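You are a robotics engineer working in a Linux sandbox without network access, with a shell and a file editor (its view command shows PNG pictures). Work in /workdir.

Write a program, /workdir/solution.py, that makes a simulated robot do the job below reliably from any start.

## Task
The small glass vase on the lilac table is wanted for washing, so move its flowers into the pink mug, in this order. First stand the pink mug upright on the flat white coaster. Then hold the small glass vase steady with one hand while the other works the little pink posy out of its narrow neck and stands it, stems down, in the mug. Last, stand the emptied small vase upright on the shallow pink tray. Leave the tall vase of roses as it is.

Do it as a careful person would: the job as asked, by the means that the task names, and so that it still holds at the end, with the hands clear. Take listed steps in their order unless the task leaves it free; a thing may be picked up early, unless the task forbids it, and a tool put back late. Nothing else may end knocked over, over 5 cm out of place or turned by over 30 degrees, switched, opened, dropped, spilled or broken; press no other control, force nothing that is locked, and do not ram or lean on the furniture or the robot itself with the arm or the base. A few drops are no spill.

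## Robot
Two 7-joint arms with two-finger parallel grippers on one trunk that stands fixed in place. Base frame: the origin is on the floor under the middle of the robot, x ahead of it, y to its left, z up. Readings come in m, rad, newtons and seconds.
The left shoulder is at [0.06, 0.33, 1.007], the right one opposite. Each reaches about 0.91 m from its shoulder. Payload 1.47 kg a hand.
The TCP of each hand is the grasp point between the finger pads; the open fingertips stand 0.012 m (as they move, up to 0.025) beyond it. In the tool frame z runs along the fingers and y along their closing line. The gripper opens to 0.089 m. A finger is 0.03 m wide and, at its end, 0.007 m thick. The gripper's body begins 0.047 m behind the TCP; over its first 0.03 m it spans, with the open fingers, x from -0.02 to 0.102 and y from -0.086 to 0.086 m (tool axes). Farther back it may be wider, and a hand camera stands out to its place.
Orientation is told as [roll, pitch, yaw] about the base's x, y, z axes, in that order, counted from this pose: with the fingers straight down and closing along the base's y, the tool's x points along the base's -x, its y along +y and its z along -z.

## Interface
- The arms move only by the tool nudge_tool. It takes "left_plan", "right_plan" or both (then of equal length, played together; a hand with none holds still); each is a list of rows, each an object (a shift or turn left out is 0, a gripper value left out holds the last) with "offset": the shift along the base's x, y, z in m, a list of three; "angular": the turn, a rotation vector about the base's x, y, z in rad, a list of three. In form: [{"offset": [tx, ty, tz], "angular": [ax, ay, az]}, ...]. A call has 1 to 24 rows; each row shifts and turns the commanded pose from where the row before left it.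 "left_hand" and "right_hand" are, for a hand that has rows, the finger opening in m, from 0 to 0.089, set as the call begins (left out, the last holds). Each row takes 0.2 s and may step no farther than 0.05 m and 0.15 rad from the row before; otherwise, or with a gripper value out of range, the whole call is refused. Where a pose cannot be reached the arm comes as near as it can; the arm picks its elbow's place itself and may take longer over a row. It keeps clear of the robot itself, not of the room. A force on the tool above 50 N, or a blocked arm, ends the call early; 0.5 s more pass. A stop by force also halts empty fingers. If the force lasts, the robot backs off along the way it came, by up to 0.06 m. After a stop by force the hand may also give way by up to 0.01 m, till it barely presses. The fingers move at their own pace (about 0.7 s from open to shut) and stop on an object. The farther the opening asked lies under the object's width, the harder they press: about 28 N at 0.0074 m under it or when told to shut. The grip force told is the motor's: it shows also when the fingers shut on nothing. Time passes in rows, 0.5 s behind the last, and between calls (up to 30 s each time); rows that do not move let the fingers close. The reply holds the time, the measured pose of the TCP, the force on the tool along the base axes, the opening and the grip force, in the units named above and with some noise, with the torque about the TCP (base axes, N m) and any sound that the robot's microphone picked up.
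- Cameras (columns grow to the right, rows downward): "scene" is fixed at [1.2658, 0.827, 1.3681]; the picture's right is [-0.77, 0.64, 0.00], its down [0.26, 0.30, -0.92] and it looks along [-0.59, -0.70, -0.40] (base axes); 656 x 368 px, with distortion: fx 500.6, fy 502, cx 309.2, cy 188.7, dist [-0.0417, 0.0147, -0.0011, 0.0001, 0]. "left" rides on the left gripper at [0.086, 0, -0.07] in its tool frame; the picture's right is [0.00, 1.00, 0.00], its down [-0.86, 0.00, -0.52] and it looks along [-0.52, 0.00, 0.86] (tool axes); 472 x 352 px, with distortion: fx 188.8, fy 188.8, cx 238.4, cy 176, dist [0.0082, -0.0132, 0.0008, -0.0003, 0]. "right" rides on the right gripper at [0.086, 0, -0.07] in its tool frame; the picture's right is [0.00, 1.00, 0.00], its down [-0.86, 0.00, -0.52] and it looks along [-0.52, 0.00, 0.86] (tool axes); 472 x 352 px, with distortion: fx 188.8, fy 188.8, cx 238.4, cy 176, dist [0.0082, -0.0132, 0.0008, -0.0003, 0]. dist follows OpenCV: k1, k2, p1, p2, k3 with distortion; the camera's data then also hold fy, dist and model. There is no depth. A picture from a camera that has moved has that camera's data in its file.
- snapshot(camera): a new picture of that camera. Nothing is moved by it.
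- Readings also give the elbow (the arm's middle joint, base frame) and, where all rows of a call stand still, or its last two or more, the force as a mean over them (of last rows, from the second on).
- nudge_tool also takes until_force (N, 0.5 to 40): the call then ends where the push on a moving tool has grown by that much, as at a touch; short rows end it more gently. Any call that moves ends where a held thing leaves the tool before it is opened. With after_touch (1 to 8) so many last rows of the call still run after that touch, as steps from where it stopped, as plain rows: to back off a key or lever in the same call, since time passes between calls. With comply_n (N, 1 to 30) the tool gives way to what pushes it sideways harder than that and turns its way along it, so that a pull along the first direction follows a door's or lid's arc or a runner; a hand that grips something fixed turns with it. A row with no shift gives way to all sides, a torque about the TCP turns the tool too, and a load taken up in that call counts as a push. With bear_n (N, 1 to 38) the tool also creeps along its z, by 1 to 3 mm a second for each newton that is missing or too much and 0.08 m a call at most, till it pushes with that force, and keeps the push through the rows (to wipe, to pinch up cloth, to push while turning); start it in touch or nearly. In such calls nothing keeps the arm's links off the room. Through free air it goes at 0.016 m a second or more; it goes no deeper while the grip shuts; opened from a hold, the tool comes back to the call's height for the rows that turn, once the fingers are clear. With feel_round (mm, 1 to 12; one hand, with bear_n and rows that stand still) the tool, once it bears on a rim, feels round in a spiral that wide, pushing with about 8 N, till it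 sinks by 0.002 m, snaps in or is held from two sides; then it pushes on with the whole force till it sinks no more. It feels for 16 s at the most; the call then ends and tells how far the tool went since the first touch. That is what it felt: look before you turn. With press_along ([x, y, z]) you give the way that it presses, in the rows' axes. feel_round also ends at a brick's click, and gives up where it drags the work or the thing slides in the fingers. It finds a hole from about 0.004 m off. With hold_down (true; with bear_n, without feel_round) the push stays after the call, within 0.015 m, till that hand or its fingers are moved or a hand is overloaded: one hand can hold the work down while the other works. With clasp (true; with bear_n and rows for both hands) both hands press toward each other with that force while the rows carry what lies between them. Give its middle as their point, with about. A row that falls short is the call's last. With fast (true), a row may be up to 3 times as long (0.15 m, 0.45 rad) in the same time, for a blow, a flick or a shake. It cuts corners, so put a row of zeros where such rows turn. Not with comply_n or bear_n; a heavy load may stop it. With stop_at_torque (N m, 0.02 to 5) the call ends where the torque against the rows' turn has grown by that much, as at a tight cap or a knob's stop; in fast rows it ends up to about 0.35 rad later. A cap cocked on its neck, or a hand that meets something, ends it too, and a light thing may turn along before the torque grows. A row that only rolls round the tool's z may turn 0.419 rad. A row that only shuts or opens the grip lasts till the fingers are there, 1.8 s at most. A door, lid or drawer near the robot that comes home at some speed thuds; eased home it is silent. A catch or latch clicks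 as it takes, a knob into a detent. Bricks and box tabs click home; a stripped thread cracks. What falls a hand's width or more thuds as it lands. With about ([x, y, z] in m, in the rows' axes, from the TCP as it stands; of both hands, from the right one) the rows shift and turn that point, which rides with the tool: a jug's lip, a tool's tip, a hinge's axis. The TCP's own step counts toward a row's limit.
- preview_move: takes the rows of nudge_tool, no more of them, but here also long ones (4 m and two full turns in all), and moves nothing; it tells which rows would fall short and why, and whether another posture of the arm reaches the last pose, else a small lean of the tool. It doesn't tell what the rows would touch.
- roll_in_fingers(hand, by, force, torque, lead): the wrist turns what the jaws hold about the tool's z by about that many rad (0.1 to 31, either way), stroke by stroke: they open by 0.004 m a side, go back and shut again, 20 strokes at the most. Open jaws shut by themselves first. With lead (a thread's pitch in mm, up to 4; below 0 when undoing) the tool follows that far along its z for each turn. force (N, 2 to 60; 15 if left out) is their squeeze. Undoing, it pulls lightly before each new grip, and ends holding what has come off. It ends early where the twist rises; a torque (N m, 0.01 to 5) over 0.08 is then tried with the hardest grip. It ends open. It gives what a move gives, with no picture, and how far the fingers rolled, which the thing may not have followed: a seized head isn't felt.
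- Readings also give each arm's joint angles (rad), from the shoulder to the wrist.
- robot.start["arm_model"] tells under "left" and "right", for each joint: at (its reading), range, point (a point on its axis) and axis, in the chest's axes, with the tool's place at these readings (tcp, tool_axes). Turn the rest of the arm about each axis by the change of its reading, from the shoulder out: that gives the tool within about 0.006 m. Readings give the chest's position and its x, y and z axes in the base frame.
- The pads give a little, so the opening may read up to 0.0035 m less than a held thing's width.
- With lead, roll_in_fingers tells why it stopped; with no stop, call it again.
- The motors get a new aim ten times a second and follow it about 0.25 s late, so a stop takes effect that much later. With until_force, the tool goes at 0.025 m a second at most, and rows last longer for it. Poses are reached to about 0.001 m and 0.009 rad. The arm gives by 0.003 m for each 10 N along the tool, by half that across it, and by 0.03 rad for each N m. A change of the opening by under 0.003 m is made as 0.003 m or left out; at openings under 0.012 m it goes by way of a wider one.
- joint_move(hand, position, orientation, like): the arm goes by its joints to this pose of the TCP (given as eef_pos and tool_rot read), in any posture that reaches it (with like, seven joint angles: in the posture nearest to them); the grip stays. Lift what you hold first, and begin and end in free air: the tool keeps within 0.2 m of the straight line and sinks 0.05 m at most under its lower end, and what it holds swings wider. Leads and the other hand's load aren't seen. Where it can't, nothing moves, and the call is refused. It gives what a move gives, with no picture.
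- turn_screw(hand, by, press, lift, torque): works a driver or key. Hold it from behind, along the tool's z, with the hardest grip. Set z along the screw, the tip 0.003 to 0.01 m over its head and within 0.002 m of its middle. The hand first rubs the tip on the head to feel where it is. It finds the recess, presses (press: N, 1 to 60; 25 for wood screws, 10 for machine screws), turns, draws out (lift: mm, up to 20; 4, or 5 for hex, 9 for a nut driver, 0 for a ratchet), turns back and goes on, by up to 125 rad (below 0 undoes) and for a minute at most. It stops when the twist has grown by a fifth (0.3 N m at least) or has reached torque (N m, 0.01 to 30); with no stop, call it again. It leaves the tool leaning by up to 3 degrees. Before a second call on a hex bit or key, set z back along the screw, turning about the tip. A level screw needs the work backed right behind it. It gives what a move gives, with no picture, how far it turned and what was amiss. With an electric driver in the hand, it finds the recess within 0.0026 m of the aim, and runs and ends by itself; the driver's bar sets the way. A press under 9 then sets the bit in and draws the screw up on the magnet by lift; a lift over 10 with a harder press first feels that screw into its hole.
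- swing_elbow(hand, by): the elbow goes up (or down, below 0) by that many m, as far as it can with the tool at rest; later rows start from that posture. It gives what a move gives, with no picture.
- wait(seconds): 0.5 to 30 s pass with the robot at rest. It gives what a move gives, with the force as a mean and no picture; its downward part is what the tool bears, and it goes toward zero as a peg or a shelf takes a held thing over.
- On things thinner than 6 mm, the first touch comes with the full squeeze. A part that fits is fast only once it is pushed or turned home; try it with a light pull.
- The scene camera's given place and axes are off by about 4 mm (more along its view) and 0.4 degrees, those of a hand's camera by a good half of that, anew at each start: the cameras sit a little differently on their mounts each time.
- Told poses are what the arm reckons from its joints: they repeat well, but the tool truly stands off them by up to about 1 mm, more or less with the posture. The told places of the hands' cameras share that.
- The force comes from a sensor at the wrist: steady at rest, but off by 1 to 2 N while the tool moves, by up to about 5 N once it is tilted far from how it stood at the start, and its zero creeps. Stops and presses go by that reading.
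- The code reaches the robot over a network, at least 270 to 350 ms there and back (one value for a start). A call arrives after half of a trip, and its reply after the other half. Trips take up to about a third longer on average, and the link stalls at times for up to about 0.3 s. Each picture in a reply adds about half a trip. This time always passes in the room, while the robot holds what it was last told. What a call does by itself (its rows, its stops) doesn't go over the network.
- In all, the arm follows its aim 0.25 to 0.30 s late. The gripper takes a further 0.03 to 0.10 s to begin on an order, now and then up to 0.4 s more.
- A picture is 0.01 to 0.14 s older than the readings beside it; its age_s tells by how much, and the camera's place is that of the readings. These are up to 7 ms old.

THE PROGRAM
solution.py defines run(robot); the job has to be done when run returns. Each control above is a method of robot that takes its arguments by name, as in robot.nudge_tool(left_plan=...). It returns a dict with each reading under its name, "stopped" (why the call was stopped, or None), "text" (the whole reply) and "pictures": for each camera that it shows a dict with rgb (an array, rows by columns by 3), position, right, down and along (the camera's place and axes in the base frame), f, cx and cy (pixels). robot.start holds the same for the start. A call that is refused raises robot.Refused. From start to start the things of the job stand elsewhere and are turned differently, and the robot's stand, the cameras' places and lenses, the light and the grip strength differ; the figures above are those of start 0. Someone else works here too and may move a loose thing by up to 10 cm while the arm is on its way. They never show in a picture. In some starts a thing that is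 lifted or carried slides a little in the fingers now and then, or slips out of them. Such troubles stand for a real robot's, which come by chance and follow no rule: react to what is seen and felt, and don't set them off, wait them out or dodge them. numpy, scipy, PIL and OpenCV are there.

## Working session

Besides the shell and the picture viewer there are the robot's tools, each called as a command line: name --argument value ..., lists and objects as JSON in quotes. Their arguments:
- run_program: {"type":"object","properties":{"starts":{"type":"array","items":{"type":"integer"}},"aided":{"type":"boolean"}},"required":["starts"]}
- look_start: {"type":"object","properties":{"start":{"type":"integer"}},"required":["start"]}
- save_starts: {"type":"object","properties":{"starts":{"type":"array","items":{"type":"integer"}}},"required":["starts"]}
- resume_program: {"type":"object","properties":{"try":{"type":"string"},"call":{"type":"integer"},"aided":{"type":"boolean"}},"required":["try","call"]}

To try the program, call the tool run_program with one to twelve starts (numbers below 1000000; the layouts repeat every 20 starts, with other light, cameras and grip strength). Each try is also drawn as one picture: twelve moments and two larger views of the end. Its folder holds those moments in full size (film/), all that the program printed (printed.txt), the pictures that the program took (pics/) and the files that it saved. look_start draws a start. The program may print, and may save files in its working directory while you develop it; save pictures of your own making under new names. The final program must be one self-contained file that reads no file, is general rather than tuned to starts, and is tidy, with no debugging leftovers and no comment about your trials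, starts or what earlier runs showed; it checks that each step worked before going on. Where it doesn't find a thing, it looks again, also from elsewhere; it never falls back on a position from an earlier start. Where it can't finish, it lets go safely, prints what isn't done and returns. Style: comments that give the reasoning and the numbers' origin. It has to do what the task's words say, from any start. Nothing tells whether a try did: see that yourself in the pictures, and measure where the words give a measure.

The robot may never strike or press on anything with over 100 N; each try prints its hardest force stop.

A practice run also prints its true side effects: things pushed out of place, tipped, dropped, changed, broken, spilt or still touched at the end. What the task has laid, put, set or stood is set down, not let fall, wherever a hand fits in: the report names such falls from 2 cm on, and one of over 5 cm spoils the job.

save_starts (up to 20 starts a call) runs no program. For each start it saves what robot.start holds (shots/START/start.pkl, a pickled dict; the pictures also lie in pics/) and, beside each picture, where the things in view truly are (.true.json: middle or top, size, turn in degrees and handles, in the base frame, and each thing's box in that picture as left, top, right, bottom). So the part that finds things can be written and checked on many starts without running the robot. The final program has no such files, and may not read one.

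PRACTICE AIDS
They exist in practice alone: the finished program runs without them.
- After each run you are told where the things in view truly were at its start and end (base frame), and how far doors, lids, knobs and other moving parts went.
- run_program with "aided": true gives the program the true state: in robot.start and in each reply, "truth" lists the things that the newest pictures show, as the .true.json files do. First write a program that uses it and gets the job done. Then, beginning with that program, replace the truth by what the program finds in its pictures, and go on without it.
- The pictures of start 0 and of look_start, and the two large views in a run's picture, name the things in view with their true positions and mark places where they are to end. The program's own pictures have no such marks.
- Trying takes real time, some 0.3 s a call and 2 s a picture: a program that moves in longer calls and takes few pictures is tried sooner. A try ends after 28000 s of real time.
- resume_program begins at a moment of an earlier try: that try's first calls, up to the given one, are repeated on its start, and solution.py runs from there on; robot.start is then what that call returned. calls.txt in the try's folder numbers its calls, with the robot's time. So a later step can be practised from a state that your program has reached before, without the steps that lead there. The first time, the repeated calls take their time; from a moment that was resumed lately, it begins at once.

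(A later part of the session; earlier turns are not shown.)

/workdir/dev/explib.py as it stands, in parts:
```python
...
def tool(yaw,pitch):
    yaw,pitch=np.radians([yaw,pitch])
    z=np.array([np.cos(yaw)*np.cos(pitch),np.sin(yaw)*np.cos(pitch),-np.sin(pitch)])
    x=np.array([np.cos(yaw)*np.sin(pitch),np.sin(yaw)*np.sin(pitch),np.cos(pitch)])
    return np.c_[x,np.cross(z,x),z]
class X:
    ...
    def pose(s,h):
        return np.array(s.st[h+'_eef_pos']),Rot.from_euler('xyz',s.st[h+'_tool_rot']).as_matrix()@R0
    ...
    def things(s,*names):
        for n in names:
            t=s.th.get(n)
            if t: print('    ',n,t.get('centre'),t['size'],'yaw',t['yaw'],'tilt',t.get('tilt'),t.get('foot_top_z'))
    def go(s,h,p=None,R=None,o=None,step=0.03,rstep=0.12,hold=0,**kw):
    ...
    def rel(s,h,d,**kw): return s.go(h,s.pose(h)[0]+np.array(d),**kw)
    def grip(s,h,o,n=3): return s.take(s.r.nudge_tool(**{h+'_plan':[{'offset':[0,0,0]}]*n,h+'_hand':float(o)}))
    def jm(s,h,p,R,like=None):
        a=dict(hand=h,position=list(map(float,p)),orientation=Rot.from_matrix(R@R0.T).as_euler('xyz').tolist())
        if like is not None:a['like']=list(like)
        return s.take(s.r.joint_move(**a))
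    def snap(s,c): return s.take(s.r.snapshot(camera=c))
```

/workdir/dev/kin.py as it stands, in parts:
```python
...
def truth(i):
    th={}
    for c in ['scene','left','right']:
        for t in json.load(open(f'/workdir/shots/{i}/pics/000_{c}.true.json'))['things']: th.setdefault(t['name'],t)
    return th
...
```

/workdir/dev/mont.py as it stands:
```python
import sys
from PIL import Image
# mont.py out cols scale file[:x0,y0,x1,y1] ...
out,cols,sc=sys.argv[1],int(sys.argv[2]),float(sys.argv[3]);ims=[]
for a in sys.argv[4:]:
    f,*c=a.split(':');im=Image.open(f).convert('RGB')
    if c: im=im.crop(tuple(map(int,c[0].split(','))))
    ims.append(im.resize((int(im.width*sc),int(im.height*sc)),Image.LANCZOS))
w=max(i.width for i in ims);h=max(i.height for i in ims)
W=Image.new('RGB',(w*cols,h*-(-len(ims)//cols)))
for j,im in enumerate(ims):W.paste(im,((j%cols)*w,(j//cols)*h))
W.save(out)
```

```bash
cd /workdir; cat runs/004_start13/printed.txt | cut -c1-220; ls runs/004_start13/pics/*.png | xargs -n1 basename | tr '\n' ' '
```

```text
[-0.176, 0.305, -0.209, 2.173, 1.613, 1.393, -2.457]
-60 [-0.072, 0.813, -0.017, 1.803, 1.965, 1.367, -2.66]
0.06 F [0.2, 0.2, 0.3] o 0.05 g 0.1 posy [0.753, 0.079, 0.835] -90.0 4 vase [0.75, 0.09, 0.795] 0 
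0.05 F [0.1, 0.0, 0.0] o 0.05 g 0.0 posy [0.757, 0.072, 0.834] -92.0 20 vase [0.75, 0.09, 0.795] 0 
0.04 F [0.2, 0.3, 0.1] o 0.05 g 0.1 posy [0.757, 0.072, 0.834] -92.0 20 vase [0.75, 0.09, 0.795] 0 
0.03 F [0.2, -0.4, 0.2] o 0.05 g 0.1 posy [0.757, 0.072, 0.834] -92.0 20 vase [0.75, 0.09, 0.795] 0 
0.02 F [0.0, -0.3, 0.4] o 0.05 g 0.0 posy [0.757, 0.072, 0.834] -92.0 20 vase [0.75, 0.09, 0.795] 0 
0.01 F [-0.3, -0.1, 0.0] o 0.05 g 0.0 posy [0.757, 0.072, 0.834] -92.0 20 vase [0.75, 0.09, 0.795] 0 
0.04 F [0.0, 0.0, 0.3] o 0.0399 g 0.0 posy [0.756, 0.071, 0.835] -98.0 21 vase [0.75, 0.09, 0.795] 0 
0.034 F [-0.1, -0.2, 0.5] o 0.034 g 0.4 posy [0.755, 0.071, 0.835] -100.0 22 vase [0.75, 0.09, 0.795] 0 
0.028 F [-0.1, -0.3, 0.3] o 0.0279 g 0.1 posy [0.759, 0.072, 0.837] -110.0 23 vase [0.754, 0.092, 0.795] 0 
0.022 F [-0.1, -0.1, 0.4] o 0.0235 g 4.9 posy [0.758, 0.071, 0.837] -112.0 23 vase [0.754, 0.091, 0.795] 0 STOP
0.016 F [0.3, 0.0, 0.7] o 0.0208 g 13.4 posy [0.758, 0.07, 0.837] -116.0 24 vase [0.753, 0.09, 0.795] 2 
open F [-0.1, -0.2, 0.2] o 0.0496 g 0.0 posy [0.766, 0.076, 0.841] -111.0 23 vase [0.753, 0.091, 0.795] 0 
out F [-0.1, -0.2, 0.1] o 0.0496 g 0.0 posy [0.771, 0.085, 0.834] -40.0 21 vase [0.753, 0.091, 0.795] 0 
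-90 [-0.157, 1.534, -0.056, 0.503, 1.543, 1.742, -2.04]
0.06 F [0.2, 0.0, 0.5] o 0.0496 g 0.1 posy [0.771, 0.082, 0.834] -41.0 21 vase [0.753, 0.091, 0.795] 0 
0.05 F [0.2, 0.2, -0.1] o 0.0496 g 0.1 posy [0.77, 0.08, 0.834] -41.0 21 vase [0.754, 0.091, 0.795] 0 
0.04 F [0.2, 0.2, 0.5] o 0.0496 g 0.1 posy [0.767, 0.077, 0.834] -49.0 19 vase [0.754, 0.091, 0.795] 0 
0.03 F [0.1, 0.2, 0.3] o 0.0496 g 0.1 posy [0.764, 0.074, 0.834] -54.0 21 vase [0.754, 0.091, 0.795] 0 
0.02 F [0.1, 0.3, 0.3] o 0.0496 g 0.1 posy [0.761, 0.07, 0.834] -61.0 22 vase [0.754, 0.09, 0.795] 0 
0.01 F [0.1, 0.2, 0.1] o 0.0496 g 0.1 posy [0.761, 0.07, 0.835] -60.0 22 vase [0.755, 0.09, 0.795] 0 
0.04 F [0.3, 0.4, 0.1] o 0.0397 g 0.2 posy [0.759, 0.07, 0.834] -59.0 22 vase [0.754, 0.09, 0.795] 1 
0.034 F [0.3, 0.1, 0.0] o 0.034 g 0.0 posy [0.753, 0.069, 0.837] -67.0 21 vase [0.754, 0.09, 0.795] 0 
0.028 F [0.3, 0.4, 0.2] o 0.0283 g 0.1 posy [0.755, 0.068, 0.836] -67.0 22 vase [0.754, 0.089, 0.795] 0 
0.022 F [0.2, 0.2, 0.1] o 0.0225 g 0.1 posy [0.754, 0.068, 0.838] -55.0 25 vase [0.754, 0.09, 0.795] 0 
0.016 F [-0.1, 0.4, 0.2] o 0.0168 g 1.0 posy [0.755, 0.067, 0.838] -55.0 25 vase [0.755, 0.089, 0.795] 1 
0.012 F [0.1, 0.0, 0.1] o 0.0147 g 9.4 posy [0.755, 0.066, 0.838] -53.0 26 vase [0.756, 0.089, 0.795] 1 
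open F [0.4, 0.2, -0.1] o 0.05 g 0.0 posy [0.745, 0.069, 0.843] -53.0 27 vase [0.755, 0.089, 0.795] 0 
out F [0.2, 0.1, 0.1] o 0.05 g 0.0 posy [0.745, 0.073, 0.834] -94.0 21 vase [0.756, 0.089, 0.795] 0 
-30 [0.12, 0.607, 0.068, 2.19, 2.772, 1.236, -3.06]
0.06 F [0.1, -0.3, -0.2] o 0.05 g 0.1 posy [0.756, 0.07, 0.834] -96.0 20 vase [0.756, 0.089, 0.795] 0 
0.05 F [-0.1, -0.4, -0.1] o 0.05 g 0.1 posy [0.759, 0.07, 0.834] -98.0 19 vase [0.756, 0.089, 0.795] 0 
0.04 F [0.1, -0.6, -0.2] o 0.05 g 0.0 posy [0.758, 0.07, 0.834] -101.0 20 vase [0.756, 0.089, 0.795] 0 
0.03 F [0.2, -0.7, -0.1] o 0.05 g 0.1 posy [0.758, 0.07, 0.834] -102.0 20 vase [0.756, 0.089, 0.795] 0 
0.02 F [0.3, -0.8, 0.1] o 0.05 g 0.0 posy [0.759, 0.07, 0.834] -101.0 20 vase [0.756, 0.089, 0.795] 0 
0.01 F [-0.1, -0.7, 0.1] o 0.05 g 0.0 posy [0.764, 0.067, 0.834] -88.0 20 vase [0.757, 0.085, 0.795] 0 
0.04 F [0.2, -0.4, -0.1] o 0.0399 g 0.0 posy [0.767, 0.07, 0.835] -86.0 20 vase [0.757, 0.085, 0.795] 0 
0.034 F [0.0, -0.3, -0.1] o 0.0336 g 0.0 posy [0.773, 0.073, 0.835] -68.0 21 vase [0.758, 0.087, 0.795] 0 
0.028 F [0.1, -0.5, -0.4] o 0.0275 g 0.2 posy [0.775, 0.075, 0.837] -63.0 22 vase [0.758, 0.087, 0.795] 0 
0.022 F [0.1, -0.4, -0.1] o 0.0216 g 0.1 posy [0.775, 0.075, 0.837] -62.0 22 vase [0.758, 0.087, 0.795] 0 
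0.016 F [0.0, -0.3, -0.2] o 0.016 g 0.3 posy [0.776, 0.073, 0.837] -66.0 23 vase [0.758, 0.086, 0.795] 1 
0.012 F [0.1, -0.1, -0.2] o 0.012 g 4.3 posy [0.777, 0.072, 0.838] -70.0 23 vase [0.759, 0.084, 0.795] 1 
open F [0.2, -0.5, -0.2] o 0.0496 g 0.1 posy [0.774, 0.073, 0.834] -65.0 21 vase [0.759, 0.085, 0.795] 0 
out F [0.4, -0.5, 0.0] o 0.0496 g 0.0 posy [0.773, 0.072, 0.834] -68.0 21 vase [0.759, 0.085, 0.795] 0 
000_left.png 000_right.png 000_scene.png 004_scene.png 012_scene.png 013_left.png 020_scene.png 021_left.png 026_scene.png 034_scene.png 035_left.png 043_scene.png 044_left.png 049_scene.png 057_scene.png 058_left.png 066_scene.png 067_left.png 
```

```bash
cd /workdir; p=runs/004_start13/pics; c=:370,130,530,290; python3 dev/mont.py pics/a.png 3 2.8 $p/004_scene.png$c $p/012_scene.png$c $p/020_scene.png$c $p/026_scene.png$c $p/034_scene.png$c $p/043_scene.png$c
```

```text
(no output)
```

View /workdir/pics/a.png

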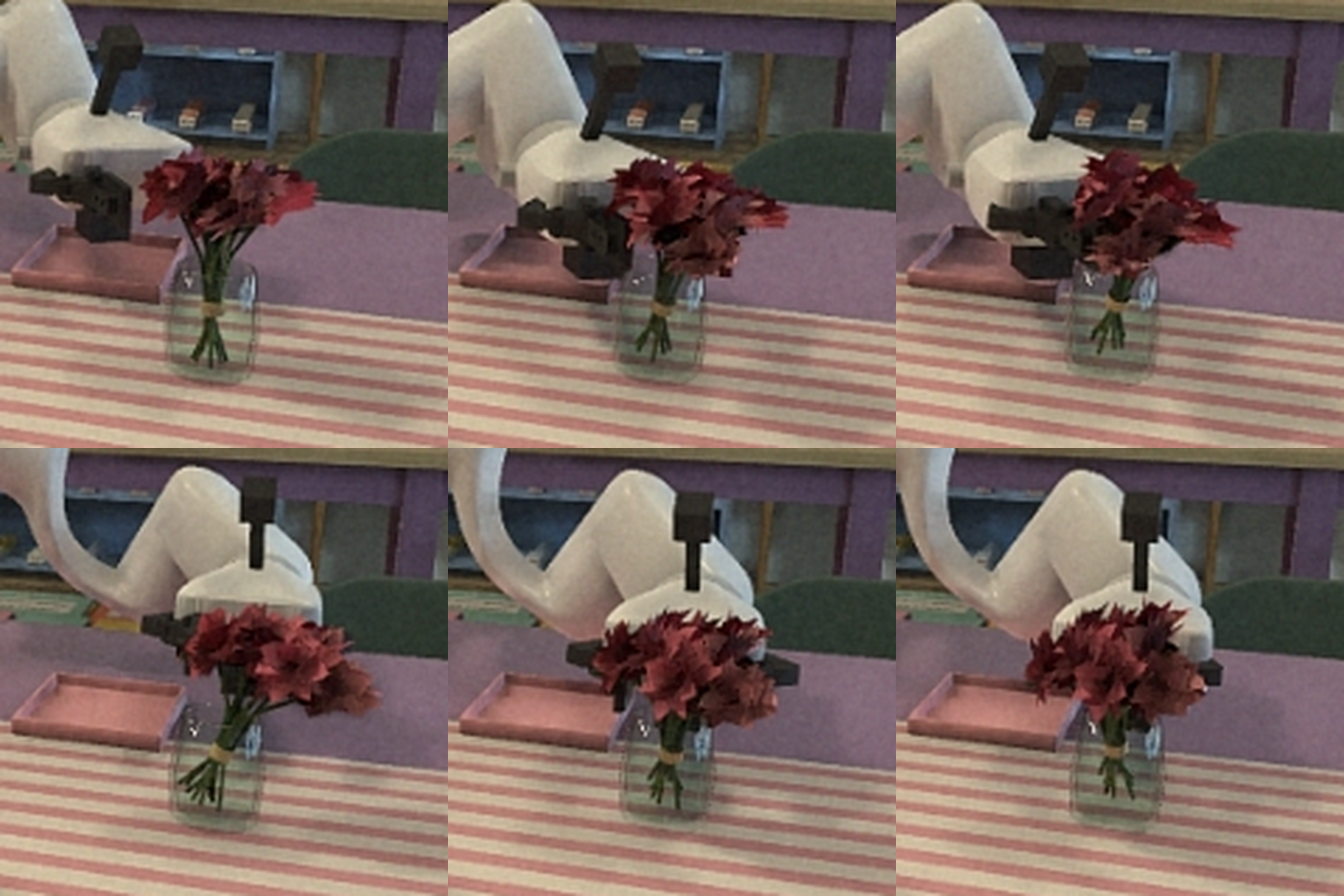

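```bash
cd /workdir/dev; cat >> explib.py <<'E'
def campose(c,target,up=True):
    """tool pose that puts the camera at c looking at target"""
    a=np.array(target)-np.array(c);a/=np.linalg.norm(a)
    yaw=np.degrees(np.arctan2(a[1],a[0]));pit=np.degrees(np.arcsin(-a[2]))
    R=tool(yaw,pit-31) if up else tool(yaw,pit+31)@np.diag([-1,-1,1])
    return np.array(c)-R@np.array([0.086,0,-0.07]),R
E
cat > e4.py <<'E'
def run(robot):
    x=X(robot)
    v=np.array(x.th['small glass vase']['centre']);t=np.array([v[0],v[1],0.835])
    for h,yaws in (('left',[0,-30,-60,-90,-120]),('right',[0,30,60,90,120])):
        p0,Rs=x.pose(h)
        for el,d in ((8,0.21),(35,0.22)):
          for yaw in (yaws if el==8 else yaws[::-1]):
            a=tool(yaw,el)[:,2]
            p,R=campose(t-d*a,t+[0,0,0.03*(el==8)],False)
            if h=='right' and el==8 and yaw<70: continue
            if el==8 and yaw==yaws[0] or h=='right' and el==8 and yaw==90: x.go(h,p+[0,0,0.15],R)
            rep=x.go(h,p,R)
            e=np.linalg.norm(x.pose(h)[0]-p)
            print(h,el,yaw,round(e,3),rep['stopped'],rep[h+'_joint angles'])
            x.snap(h)
        for yaw in yaws[:2]:
            p,R=campose(t-0.24*tool(yaw,60)[:,2],t,False)
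            rep=x.go(h,p,R);x.snap(h);print(h,60,yaw,np.linalg.norm(x.pose(h)[0]-p).round(3))
        x.go(h,p0,Rs)
    x.things('pink posy')
E
cat explib.py e4.py > ../solution.py
```

```text
(no output)
```

run_program --starts '[7]' --aided true

```text
start 7: the program ran to its end; ended at 57 s after 46 calls; force stops 0; side effects: none; picture: runs/005_start7/film.png
truly, at the start (base frame, m): mug middle [0.551, -0.084, 0.808], turned 126.0 degrees; coaster middle [0.709, -0.182, 0.764], turned -92.0 degrees; small glass vase middle [0.75, 0.04, 0.795], turned -90.0 degrees; pink posy middle [0.75, 0.034, 0.835], turned -90.0 degrees; staff mug top [0.561, -0.098, 0.768], turned 126.0 degrees; nib drying tray middle [0.65, 0.22, 0.768], turned -90.0 degrees
truly, at the end (base frame, m): mug middle [0.551, -0.084, 0.808], turned 126.0 degrees; coaster middle [0.709, -0.182, 0.764], turned -92.0 degrees; small glass vase middle [0.75, 0.04, 0.795], turned -90.0 degrees; pink posy middle [0.75, 0.034, 0.835], turned -90.0 degrees; staff mug top [0.561, -0.098, 0.768], turned 126.0 degrees; nib drying tray middle [0.65, 0.22, 0.768], turned -90.0 degrees
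truly, parts that move: lilac table near leaf first support bar slides from 0 (shut) to 420 (open) mm: 0 at the start, 0 to 0 on the way, 0 at the end; lilac table near leaf second support bar slides from 0 (shut) to 420 (open) mm: 0 at the start, 0 to 0 on the way, 0 at the end
left 8 0 0.001 None [0.901, 0.442, -0.433, 1.93, -1.888, 0.344, -0.801]
left 8 -30 0.002 None [-0.365, 0.541, 0.752, 1.862, -3.044, 0.131, -0.511]
left 8 -60 0.001 None [-0.513, 1.164, 1.031, 1.157, -3.081, -0.614, -1.276]
left 8 -90 0.039 None [-0.232, 1.377, 0.967, 0.522, -3.081, -1.026, -1.358]
left 8 -120 0.089 None [-0.161, 1.424, 0.93, 0.367, -3.054, -1.101, -1.365]
left 35 -120 0.085 None [-0.161, 1.422, 0.93, 0.367, -3.054, -1.101, -1.365]
left 35 -90 0.053 None [-0.164, 1.415, 0.925, 0.38, -3.054, -1.1, -1.365]
left 35 -60 0.036 None [-0.101, 1.326, 0.62, 0.403, -2.854, -1.103, -1.311]
left 35 -30 0.013 None [0.307, 1.11, -0.143, 0.447, -2.768, -1.121, -0.457]
left 35 0 0.029 None [0.442, 1.129, -0.337, 0.403, -2.775, -1.14, -0.073]
left 60 0 0.061
left 60 -30 0.058
right 8 90 0.207 None [2.519, -1.792, -0.82, 1.7, -1.55, 1.667, -3.058]
right 8 120 0.245 None [2.519, -1.792, -0.82, 1.7, -1.55, 1.667, -3.058]
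right 35 120 0.225 None [2.519, -1.792, -0.82, 1.7, -1.55, 1.667, -3.058]
right 35 90 0.196 None [2.519, -1.792, -0.82, 1.7, -1.55, 1.667, -3.058]
right 35 60 0.177 None [2.519, -1.796, -0.824, 1.698, -1.553, 1.663, -3.061]
right 35 30 0.0 None [2.852, -1.578, -1.223, 1.408, -1.857, 1.56, -2.597]
right 35 0 0.001 None [3.053, -1.503, -1.272, 1.283, -1.986, 1.703, -2.023]
right 60 0 0.05
right 60 30 0.054
     pink posy [0.75, 0.034, 0.835] [0.103, 0.105, 0.134] yaw -90.0 tilt 0 [0.768, 0.902]
```

```bash
cd /workdir; p=runs/005_start7/pics; ls $p/*.png | xargs -n1 basename | tr '\n' ' '; f=($(ls $p/*.png | tail -n +4)); python3 dev/mont.py pics/a.png 3 1.0 ${f[0]} ${f[1]} ${f[2]} ${f[4]} ${f[8]} ${f[10]} ${f[17]} ${f[18]} ${f[20]}
```

```text
000_left.png 000_right.png 000_scene.png 003_left.png 006_left.png 008_left.png 011_left.png 013_left.png 015_left.png 017_left.png 020_left.png 022_left.png 025_left.png 027_left.png 029_left.png 035_right.png 037_right.png 039_right.png 041_right.png 044_right.png 046_right.png 049_right.png 051_right.png 053_right.png 
```

View /workdir/pics/a.png

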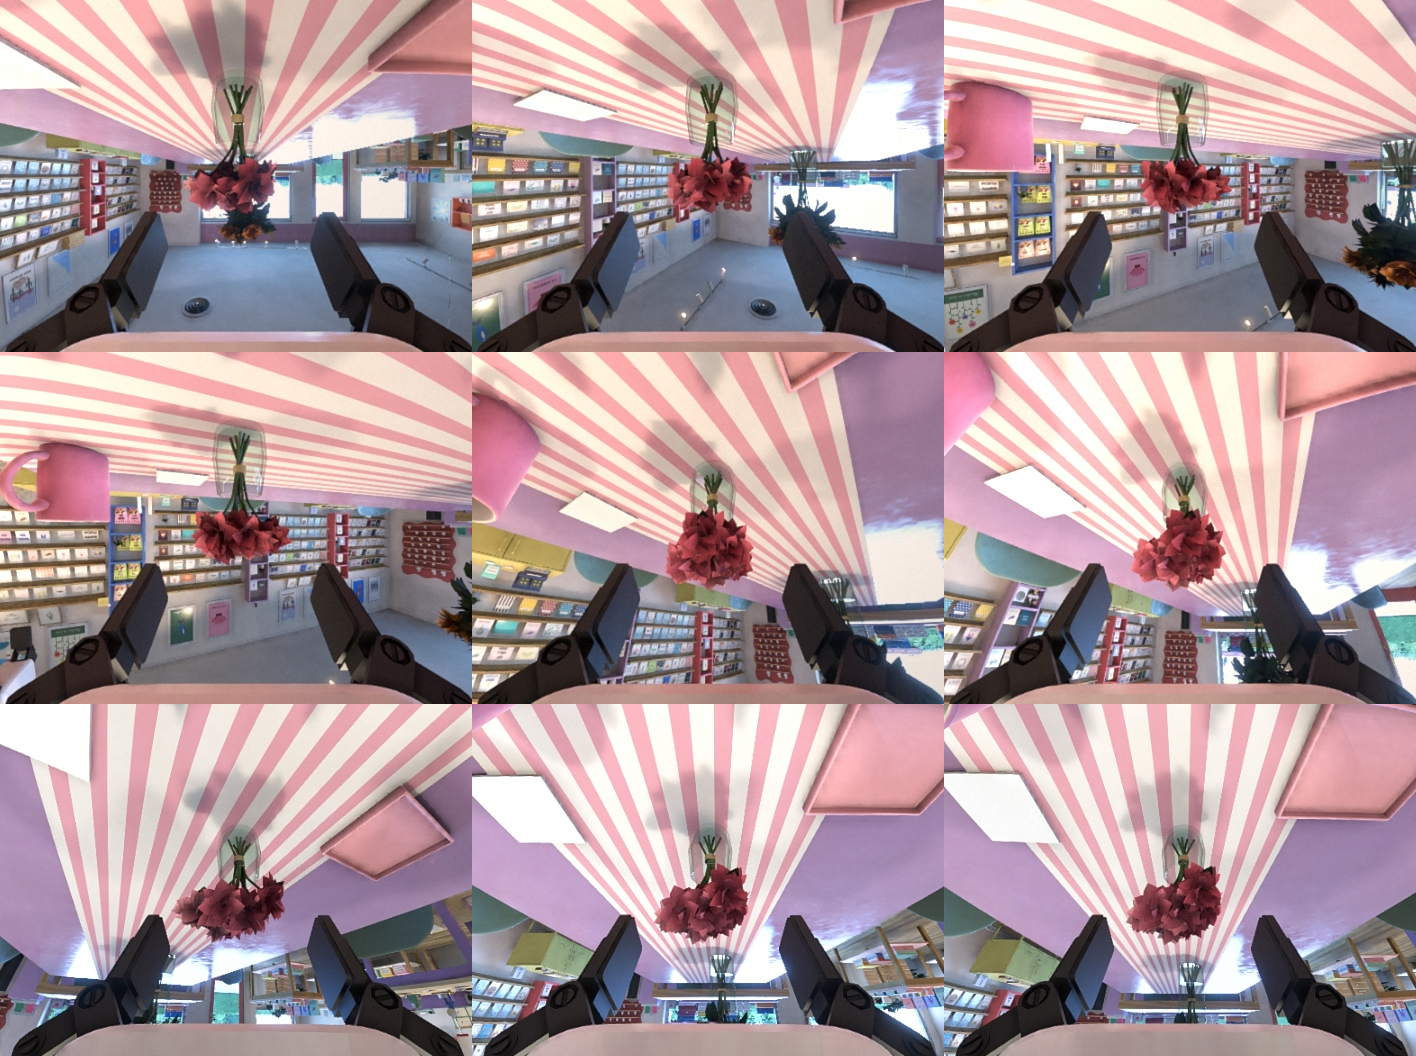

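```bash
cd /workdir/dev; cat > cam.py <<'E'
import numpy as np, json, cv2
from PIL import Image
def load(png):
    d=json.load(open(png[:-4]+'.json')); d={k:(np.array(v) if isinstance(v,list) else v) for k,v in d.items()}
    d['rgb']=np.array(Image.open(png).convert('RGB')); return d
def project(p,X):
    D=np.asarray(X)-p['position']; z=D@p['along']; x=D@p['right']/z; y=D@p['down']/z
    k1,k2,p1,p2,k3=p['dist']; r2=x*x+y*y; k=1+r2*(k1+r2*(k2+r2*k3))
    return np.stack([p['f']*(x*k+2*p1*x*y+p2*(r2+2*x*x))+p['cx'],p['fy']*(y*k+p1*(r2+2*y*y)+2*p2*x*y)+p['cy']],-1)
E
cat > carve.py <<'E'
from cam import *; from kin import truth; import glob
g=np.arange(-.066,.0661,.001); zs=np.arange(.83,.91,.001)
G=np.stack(np.meshgrid(g,g,zs,indexing='ij'),-1)
miss=np.zeros(G.shape[:3]);n=0
views=[(f,7) for f in sorted(glob.glob('/workdir/runs/005_start7/pics/*.png'))[3:]]+[(f'/workdir/shots/{i}/pics/000_scene.png',i) for i in []]+[('/workdir/runs/002_start13/pics/009_left.png',13),('/workdir/runs/002_start13/pics/006_left.png',13),('/workdir/shots/4/pics/000_right.png',4)]
for f,i in views:
    p=load(f);v=np.array(truth(i)['small glass vase']['centre']);v[2]=0
    im=cv2.GaussianBlur(p['rgb'],(0,0),0.7).astype(float);r,gg,b=im.transpose(2,0,1)
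    m=((gg<0.58*r)&(b<0.8*r))|(im.max(2)<55)
    m=cv2.morphologyEx(m.astype(np.uint8),cv2.MORPH_CLOSE,np.ones((3,3),np.uint8))
    uv=np.rint(project(p,G+v)).astype(int)
    ok=(uv[...,0]>=0)&(uv[...,0]<m.shape[1])&(uv[...,1]>=0)&(uv[...,1]<m.shape[0])
    s=np.ones(G.shape[:3],bool); s[ok]=m[uv[ok][:,1],uv[ok][:,0]]>0
    miss+=~s
V=miss<=1
np.save('posy.npy',V)
tiles=[]
for z in [.84,.846,.852,.858,.864,.872,.88,.888]:
    s=V[:,:,int(round((z-.83)/.001))][::-1,::-1]
    t=cv2.resize((s*200).astype(np.uint8),None,fx=2.5,fy=2.5,interpolation=0);t=cv2.cvtColor(t,8)
    cv2.circle(t,(166,166),int(44.5*2.5),(0,255,0),1);cv2.circle(t,(166,166),2,(255,0,0),-1);cv2.putText(t,str(z),(5,20),0,.7,(255,255,0),2);tiles.append(t)
Image.fromarray(np.vstack([np.hstack(tiles[:4]),np.hstack(tiles[4:])])).save('/workdir/pics/a.png')
P=G[V.any(2)][:,0,:2]
for a in range(0,180,15):
    u=np.array([np.cos(np.radians(a)),np.sin(np.radians(a))]);w=np.array([-u[1],u[0]])
    s=P[np.abs(P@w)<0.015]@u; print(a,s.min().round(3),s.max().round(3),np.ptp(s).round(3))
E
python3 carve.py
```

```text
0 -0.05 0.057 0.107
15 -0.045 0.054 0.099
30 -0.045 0.053 0.097
45 -0.046 0.047 0.093
60 -0.049 0.043 0.092
75 -0.05 0.042 0.091
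90 -0.054 0.04 0.094
105 -0.057 0.039 0.097
120 -0.056 0.046 0.102
135 -0.052 0.049 0.101
150 -0.056 0.05 0.106
165 -0.059 0.051 0.11
```

View /workdir/pics/a.png

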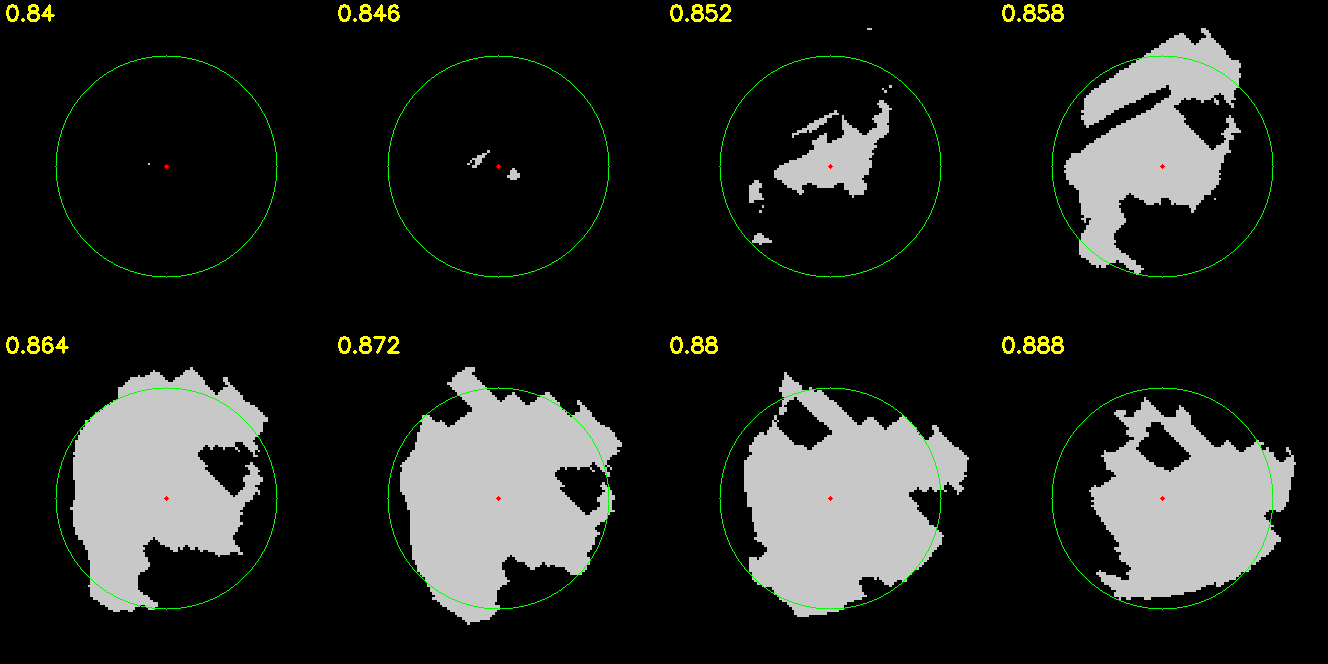

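```bash
cd /workdir/dev; cat > e5.py <<'E'
def run(robot):
    x=X(robot);h='right'
    rep=x.jm(h,[0.72,-0.33,0.93],tool(25,30),like=[0.1,0.5,0,1.5,1.5,0.5,-1.5]); print(rep[h+'_joint angles'])
    for pit in [30,20,15,10,5,0]:
        R=tool(25,pit)
        x.go(h,[0.76,-0.33,0.835],R,o=0.058)
        rep=x.go(h,[0.76,-0.33,0.765],R,step=0.004,until_force=3)
        print(pit,rep[h+'_eef_pos'][2],rep[h+'_force'],rep[h+'_torque'],rep[h+'_joint angles'])
        x.rel(h,[0,0,0.03])
    x.go(h,[0.80,-0.28,0.95],tool(8,0),o=0.089);x.snap('scene')
    x.go(h,[0.80,-0.28,0.95],tool(8,0)@Rot.from_rotvec([0,0,1.57]).as_matrix(),o=0.089);x.snap('scene')
    x.grip(h,0.03);x.snap('scene')
    print(x.st[h+'_joint angles'])
E
cat explib.py e5.py > ../solution.py
```

```text
(no output)
```

run_program --starts '[12]' --aided true

```text
start 12: the program ran to its end; ended at 47 s after 25 calls; force stops 0; side effects: none; picture: runs/006_start12/film.png
truly, at the start (base frame, m): mug middle [0.506, -0.014, 0.808], turned 86.0 degrees; coaster middle [0.637, -0.003, 0.763], turned -104.0 degrees; small glass vase middle [0.75, 0.09, 0.795], turned -90.0 degrees; pink posy middle [0.75, 0.084, 0.835], turned -90.0 degrees; staff mug top [0.505, -0.032, 0.768], turned 86.0 degrees; nib drying tray middle [0.65, 0.27, 0.768], turned -90.0 degrees
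truly, at the end (base frame, m): mug middle [0.506, -0.014, 0.808], turned 86.0 degrees; coaster middle [0.637, -0.003, 0.763], turned -104.0 degrees; small glass vase middle [0.75, 0.09, 0.795], turned -90.0 degrees; pink posy middle [0.75, 0.084, 0.835], turned -90.0 degrees; nib drying tray middle [0.65, 0.27, 0.768], turned -90.0 degrees; lilac table near leaf second support bar middle [0.817, -0.21, 0.691], slid to 0.0 (shut 0.0, open 0.42)
truly, parts that move: lilac table near leaf second support bar slides from 0 (shut) to 420 (open) mm: 0 at the start, 0 to 0 on the way, 0 at the end
[0.419, 0.41, -0.543, 1.958, 1.958, 0.606, -2.112]
30 0.7837 [-0.1, -1.0, 1.3] [0.03, 0.08, 0.08] [0.335, 0.84, -0.496, 1.74, 2.264, 0.749, -2.297]
20 0.7835 [0.0, -0.6, 0.8] [-0.01, 0.09, 0.07] [0.283, 0.859, -0.468, 1.794, 2.447, 0.946, -2.484]
15 0.7923 [0.0, -0.6, 0.7] [-0.02, 0.1, 0.07] [0.257, 0.859, -0.449, 1.822, 2.51, 1.044, -2.548]
10 0.8001 [0.1, -0.6, 0.7] [-0.03, 0.09, 0.08] [0.229, 0.866, -0.429, 1.841, 2.557, 1.143, -2.597]
5 0.8073 [0.1, -0.7, 0.5] [-0.02, 0.06, 0.09] [0.201, 0.878, -0.412, 1.855, 2.597, 1.241, -2.646]
0 0.815 [0.4, -0.7, 0.9] [-0.05, 0.11, 0.12] [0.169, 0.897, -0.386, 1.862, 2.637, 1.346, -2.681]
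[0.045, 0.583, 0.0, 1.806, 3.019, 0.827, -1.496]
```

```bash
cd /workdir/dev; cat > grid.py <<'E'
from cam import *; import glob
from explib import *
fs=sorted(glob.glob('/workdir/runs/006_start12/pics/*scene.png'))[1:]
R=tool(8,0);T=np.array([0.80,-0.28,0.95]);out=[]
for f in fs:
    p=load(f)
    u=np.arange(-0.30,0.04,0.0005);w=np.arange(0.13,-0.11,-0.0005)
    X=T+u[None,:,None]*R[:,2]+w[:,None,None]*R[:,0]
    uv=project(p,X).astype(np.float32)
    im=cv2.remap(p['rgb'],uv[...,0],uv[...,1],cv2.INTER_CUBIC); im=(255*(im/255.)**0.6).astype(np.uint8).copy()
    for a in np.arange(-0.3,0.04,0.02): cv2.line(im,(int(round((a+.3)/.0005)),0),(int(round((a+.3)/.0005)),999),(255,255,0) if round(a*100)%10==0 else (0,160,0),1)
    for a in np.arange(-0.1,0.13,0.02): cv2.line(im,(0,int(round((.13-a)/.0005))),(999,int(round((.13-a)/.0005))),(255,255,0) if round(a*100)%10==0 else (0,160,0),1)
    out.append(im)
Image.fromarray(np.vstack([np.hstack(out[:2]),np.hstack([out[2],out[2]*0])])).save('/workdir/pics/a.png')
E
python3 grid.py
```

```text
(no output)
```

View /workdir/pics/a.png

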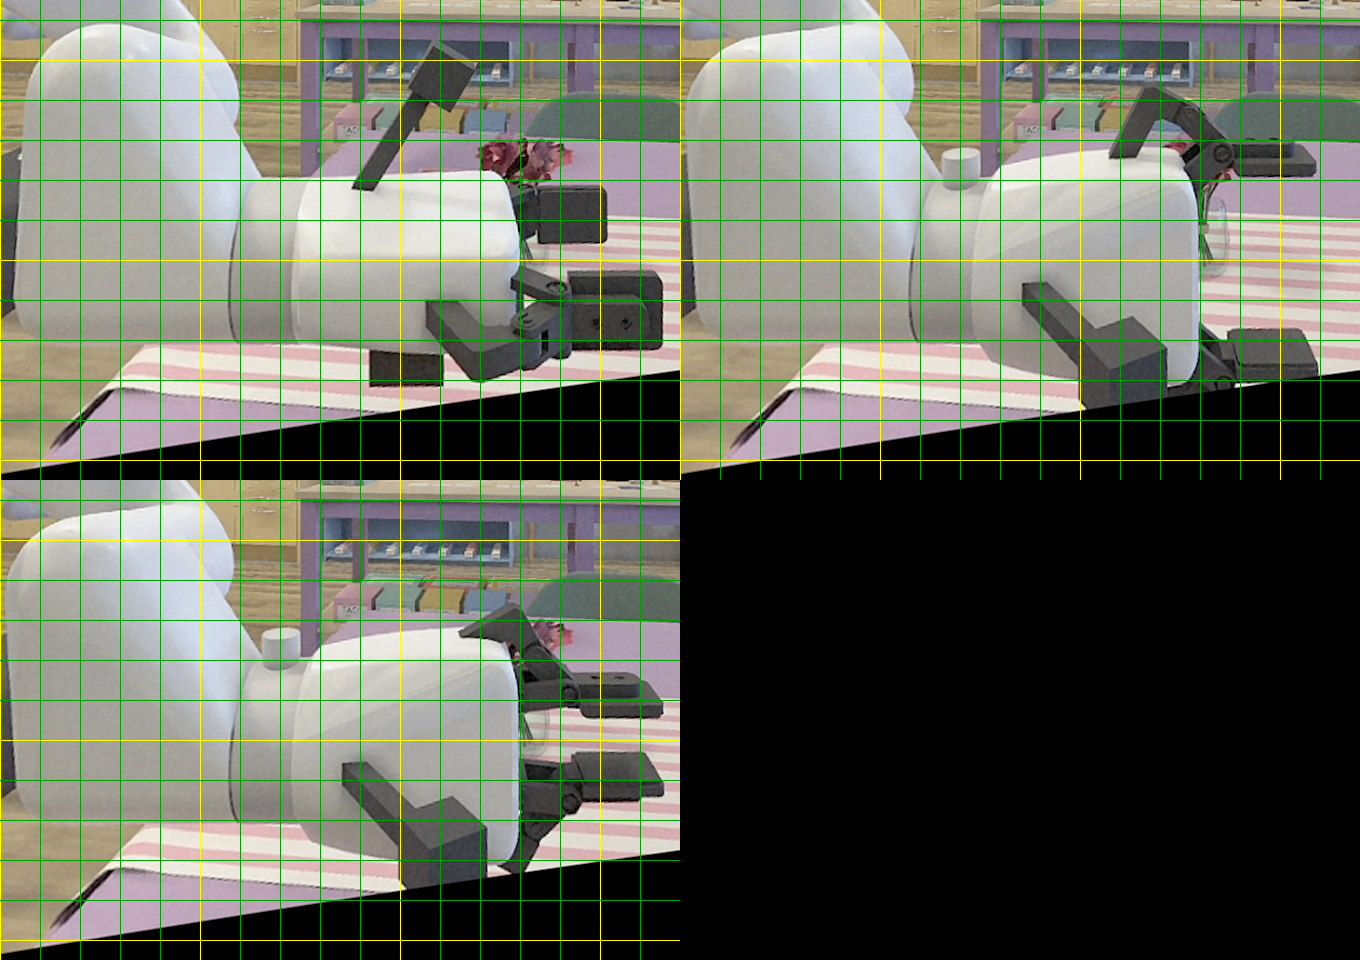

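```bash
cd /workdir/dev; cat > e6.py <<'E'
def run(robot):
    x=X(robot)
    def P(tag,h='right'):
        t=x.th['pink posy'];u=x.th['small glass vase'];s=x.st
        print(tag,np.round(s[h+'_eef_pos'],3),'F',s[h+'_force'],'o',s[h+'_opening'],'g',s[h+'_finger_force'],'posy',t['centre'],t['yaw'],t['tilt'],t['foot_top_z'][0],'vase',u['centre'],u['tilt'],(x.last['stopped'] or '')[:70])
    v=np.array(x.th['small glass vase']['centre'])
    like=[0.1,0.4,0,1.9,2.2,0.8,-2.3]
    RL=tool(-38,12);RR=tool(62,0)
    gl=np.array([v[0],v[1],0.802])-0.006*RL[:,2];gr=np.array([v[0],v[1],0.8455])-0.010*RR[:,2]
    x.jm('left',gl-0.1*RL[:,2]+[0,0,0.15],RL,like=like)
    x.jm('right',gr-0.12*RR[:,2]+[0,0,0.15],RR,like=like)
    x.go('left',gl-0.07*RL[:,2]);x.go('left',gl,step=0.01);x.grip('left',0.05);P('held','left')
    x.go('right',gr-0.10*RR[:,2],o=0.04)
    rep=robot.preview_move(right_plan=[{'offset':list(0.1*RR[:,2])},{'offset':[0,0,0.1]},{'offset':[0.4,0,0]}]);print({k:v for k,v in rep.items()})
    for d in [0.05,0.03,0.015,0]:
        x.go('right',gr-d*RR[:,2],step=0.005);P(d)
    x.snap('scene')
    for o in [0.03,0.02,0.012,0.0]:
        x.grip('right',o,2);P(o)
    x.snap('scene')
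    for k in range(4):
        x.rel('right',[0,0,0.02],step=0.005);P('up')
    x.snap('scene');x.snap('left');x.snap('right')
    m=np.array(x.th['staff mug']['top']);R=tool(60,0)
    g=np.array([m[0],m[1],0.955])-0.01*R[:,2]
    x.rel('right',[0,0,0.03]);x.go('right',g,R,step=0.02);P('over');x.snap('scene')
    x.go('right',g-[0,0,0.081],step=0.005,until_force=3);P('in');x.snap('scene')
    for o in [0.02,0.03,0.045]:
        x.grip('right',o,2);P(o)
    x.rel('right',-0.09*R[:,2],step=0.005);P('out');x.snap('scene');x.snap('right')
    x.grip('left',0.089);x.rel('left',-0.08*RL[:,2])
E
cat explib.py e6.py > ../solution.py
```

```text
(no output)
```

run_program --starts '[12]' --aided true

```text
start 12: the program ran to its end; ended at 64 s after 37 calls; force stops 0; side effects: none; picture: runs/007_start12/film.png
truly, at the start (base frame, m): mug middle [0.506, -0.014, 0.808], turned 86.0 degrees; coaster middle [0.637, -0.003, 0.763], turned -104.0 degrees; small glass vase middle [0.75, 0.09, 0.795], turned -90.0 degrees; pink posy middle [0.75, 0.084, 0.835], turned -90.0 degrees; staff mug top [0.505, -0.032, 0.768], turned 86.0 degrees; nib drying tray middle [0.65, 0.27, 0.768], turned -90.0 degrees
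truly, at the end (base frame, m): mug middle [0.506, -0.014, 0.808], turned 86.0 degrees; coaster middle [0.637, -0.003, 0.763], turned -104.0 degrees; small glass vase middle [0.75, 0.09, 0.795], turned -91.0 degrees; pink posy middle [0.512, -0.014, 0.862], turned -119.0 degrees; staff mug top [0.505, -0.032, 0.768], turned 86.0 degrees; nib drying tray middle [0.65, 0.27, 0.768], turned -90.0 degrees
truly, parts that move: lilac table near leaf first support bar slides from 0 (shut) to 420 (open) mm: 0 at the start, 0 to 0 on the way, 0 at the end; lilac table near leaf second support bar slides from 0 (shut) to 420 (open) mm: 0 at the start, 0 to 0 on the way, 0 at the end
7, 0.39, 0.691], 'handles': [[0.46, 0.39, 0.68]], 'moves': 'slides', 'axis': [-1.0, 0.0, 0.0], 'now': 0.0, 'shut_open': [0.0, 0.42]}], 'pictures': {}}
0.05 [0.722 0.037 0.846] F [0.2, -0.9, 0.3] o 0.0398 g 0.0 posy [0.751, 0.083, 0.835] -82.0 0 0.768 vase [0.75, 0.09, 0.795] 0 
0.03 [0.731 0.055 0.846] F [0.2, -1.0, 0.4] o 0.0398 g 0.1 posy [0.755, 0.086, 0.836] -76.0 4 0.764 vase [0.75, 0.09, 0.795] 0 
0.015 [0.738 0.068 0.845] F [0.4, -0.9, 0.4] o 0.0398 g 0.0 posy [0.754, 0.097, 0.838] -87.0 19 0.752 vase [0.75, 0.09, 0.795] 0 
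0 [0.746 0.081 0.846] F [0.2, -0.9, 0.5] o 0.0398 g 0.0 posy [0.755, 0.097, 0.838] -90.0 20 0.752 vase [0.75, 0.09, 0.795] 0 
0.03 [0.745 0.08  0.846] F [-0.4, -2.3, 0.9] o 0.03 g 1.3 posy [0.756, 0.098, 0.84] -103.0 21 0.757 vase [0.75, 0.09, 0.795] 1 
0.02 [0.745 0.08  0.846] F [-1.4, -2.7, 2.1] o 0.0265 g 14.5 posy [0.756, 0.098, 0.84] -110.0 21 0.759 vase [0.75, 0.09, 0.795] 1 
0.012 [0.745 0.08  0.846] F [-1.7, -3.4, 3.0] o 0.0257 g 25.5 posy [0.756, 0.099, 0.84] -110.0 22 0.759 vase [0.75, 0.091, 0.795] 1 
0.0 [0.745 0.08  0.846] F [-1.7, -3.5, 3.0] o 0.0257 g 25.5 posy [0.756, 0.099, 0.84] -110.0 22 0.759 vase [0.75, 0.091, 0.795] 1 
up [0.745 0.08  0.866] F [0.1, -0.7, -0.1] o 0.0254 g 24.6 posy [0.756, 0.099, 0.86] -111.0 22 0.778 vase [0.75, 0.089, 0.795] 1 
up [0.746 0.081 0.886] F [0.0, -0.5, 0.1] o 0.0254 g 23.9 posy [0.757, 0.1, 0.88] -112.0 21 0.798 vase [0.75, 0.09, 0.795] 1 
up [0.746 0.081 0.905] F [0.4, -0.6, 0.1] o 0.025 g 24.4 posy [0.758, 0.101, 0.899] -112.0 19 0.818 vase [0.75, 0.09, 0.795] 1 
up [0.746 0.08  0.925] F [0.5, -0.7, -0.2] o 0.025 g 23.9 posy [0.757, 0.101, 0.919] -112.0 19 0.838 vase [0.75, 0.09, 0.795] 1 
over [ 0.5   -0.042  0.956] F [0.5, -0.9, 0.1] o 0.025 g 24.0 posy [0.513, -0.022, 0.95] -114.0 19 0.869 vase [0.75, 0.09, 0.795] 1 
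in [ 0.5   -0.04   0.874] F [0.3, -0.7, 0.1] o 0.025 g 23.4 posy [0.513, -0.02, 0.868] -113.0 19 0.787 vase [0.75, 0.09, 0.795] 1 
0.02 [ 0.5   -0.04   0.874] F [0.3, -0.7, 0.1] o 0.0254 g 13.3 posy [0.513, -0.019, 0.868] -114.0 19 0.788 vase [0.75, 0.09, 0.795] 1 
0.03 [ 0.5   -0.04   0.874] F [0.3, -0.8, 0.4] o 0.0296 g 0.0 posy [0.512, -0.014, 0.862] -118.0 45 0.778 vase [0.75, 0.09, 0.795] 1 
0.045 [ 0.5   -0.04   0.874] F [0.4, -0.6, 0.3] o 0.0456 g 0.1 posy [0.512, -0.014, 0.862] -118.0 45 0.778 vase [0.75, 0.09, 0.795] 1 
out [ 0.456 -0.117  0.874] F [0.4, -0.6, 0.3] o 0.0456 g 0.0 posy [0.512, -0.014, 0.862] -118.0 45 0.778 vase [0.75, 0.09, 0.795] 1
```

```bash
cd /workdir; head -2 runs/007_start12/printed.txt | cut -c1-900; p=runs/007_start12/pics; ls $p/*.png | xargs -n1 basename | tr '\n' ' '; f=($(ls $p/*scene.png | tail -n +2)); python3 dev/mont.py pics/a.png 3 2.0 ${f[0]}:350,120,580,320 ${f[1]}:350,120,580,320 ${f[2]}:350,100,580,300 ${f[3]}:170,100,400,320 ${f[4]}:170,120,400,340 ${f[5]}:170,120,400,340
```

```text
000_left.png 000_right.png 000_scene.png 016_scene.png 022_scene.png 028_scene.png 029_left.png 030_right.png 034_scene.png 036_scene.png 042_scene.png 043_right.png 
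```

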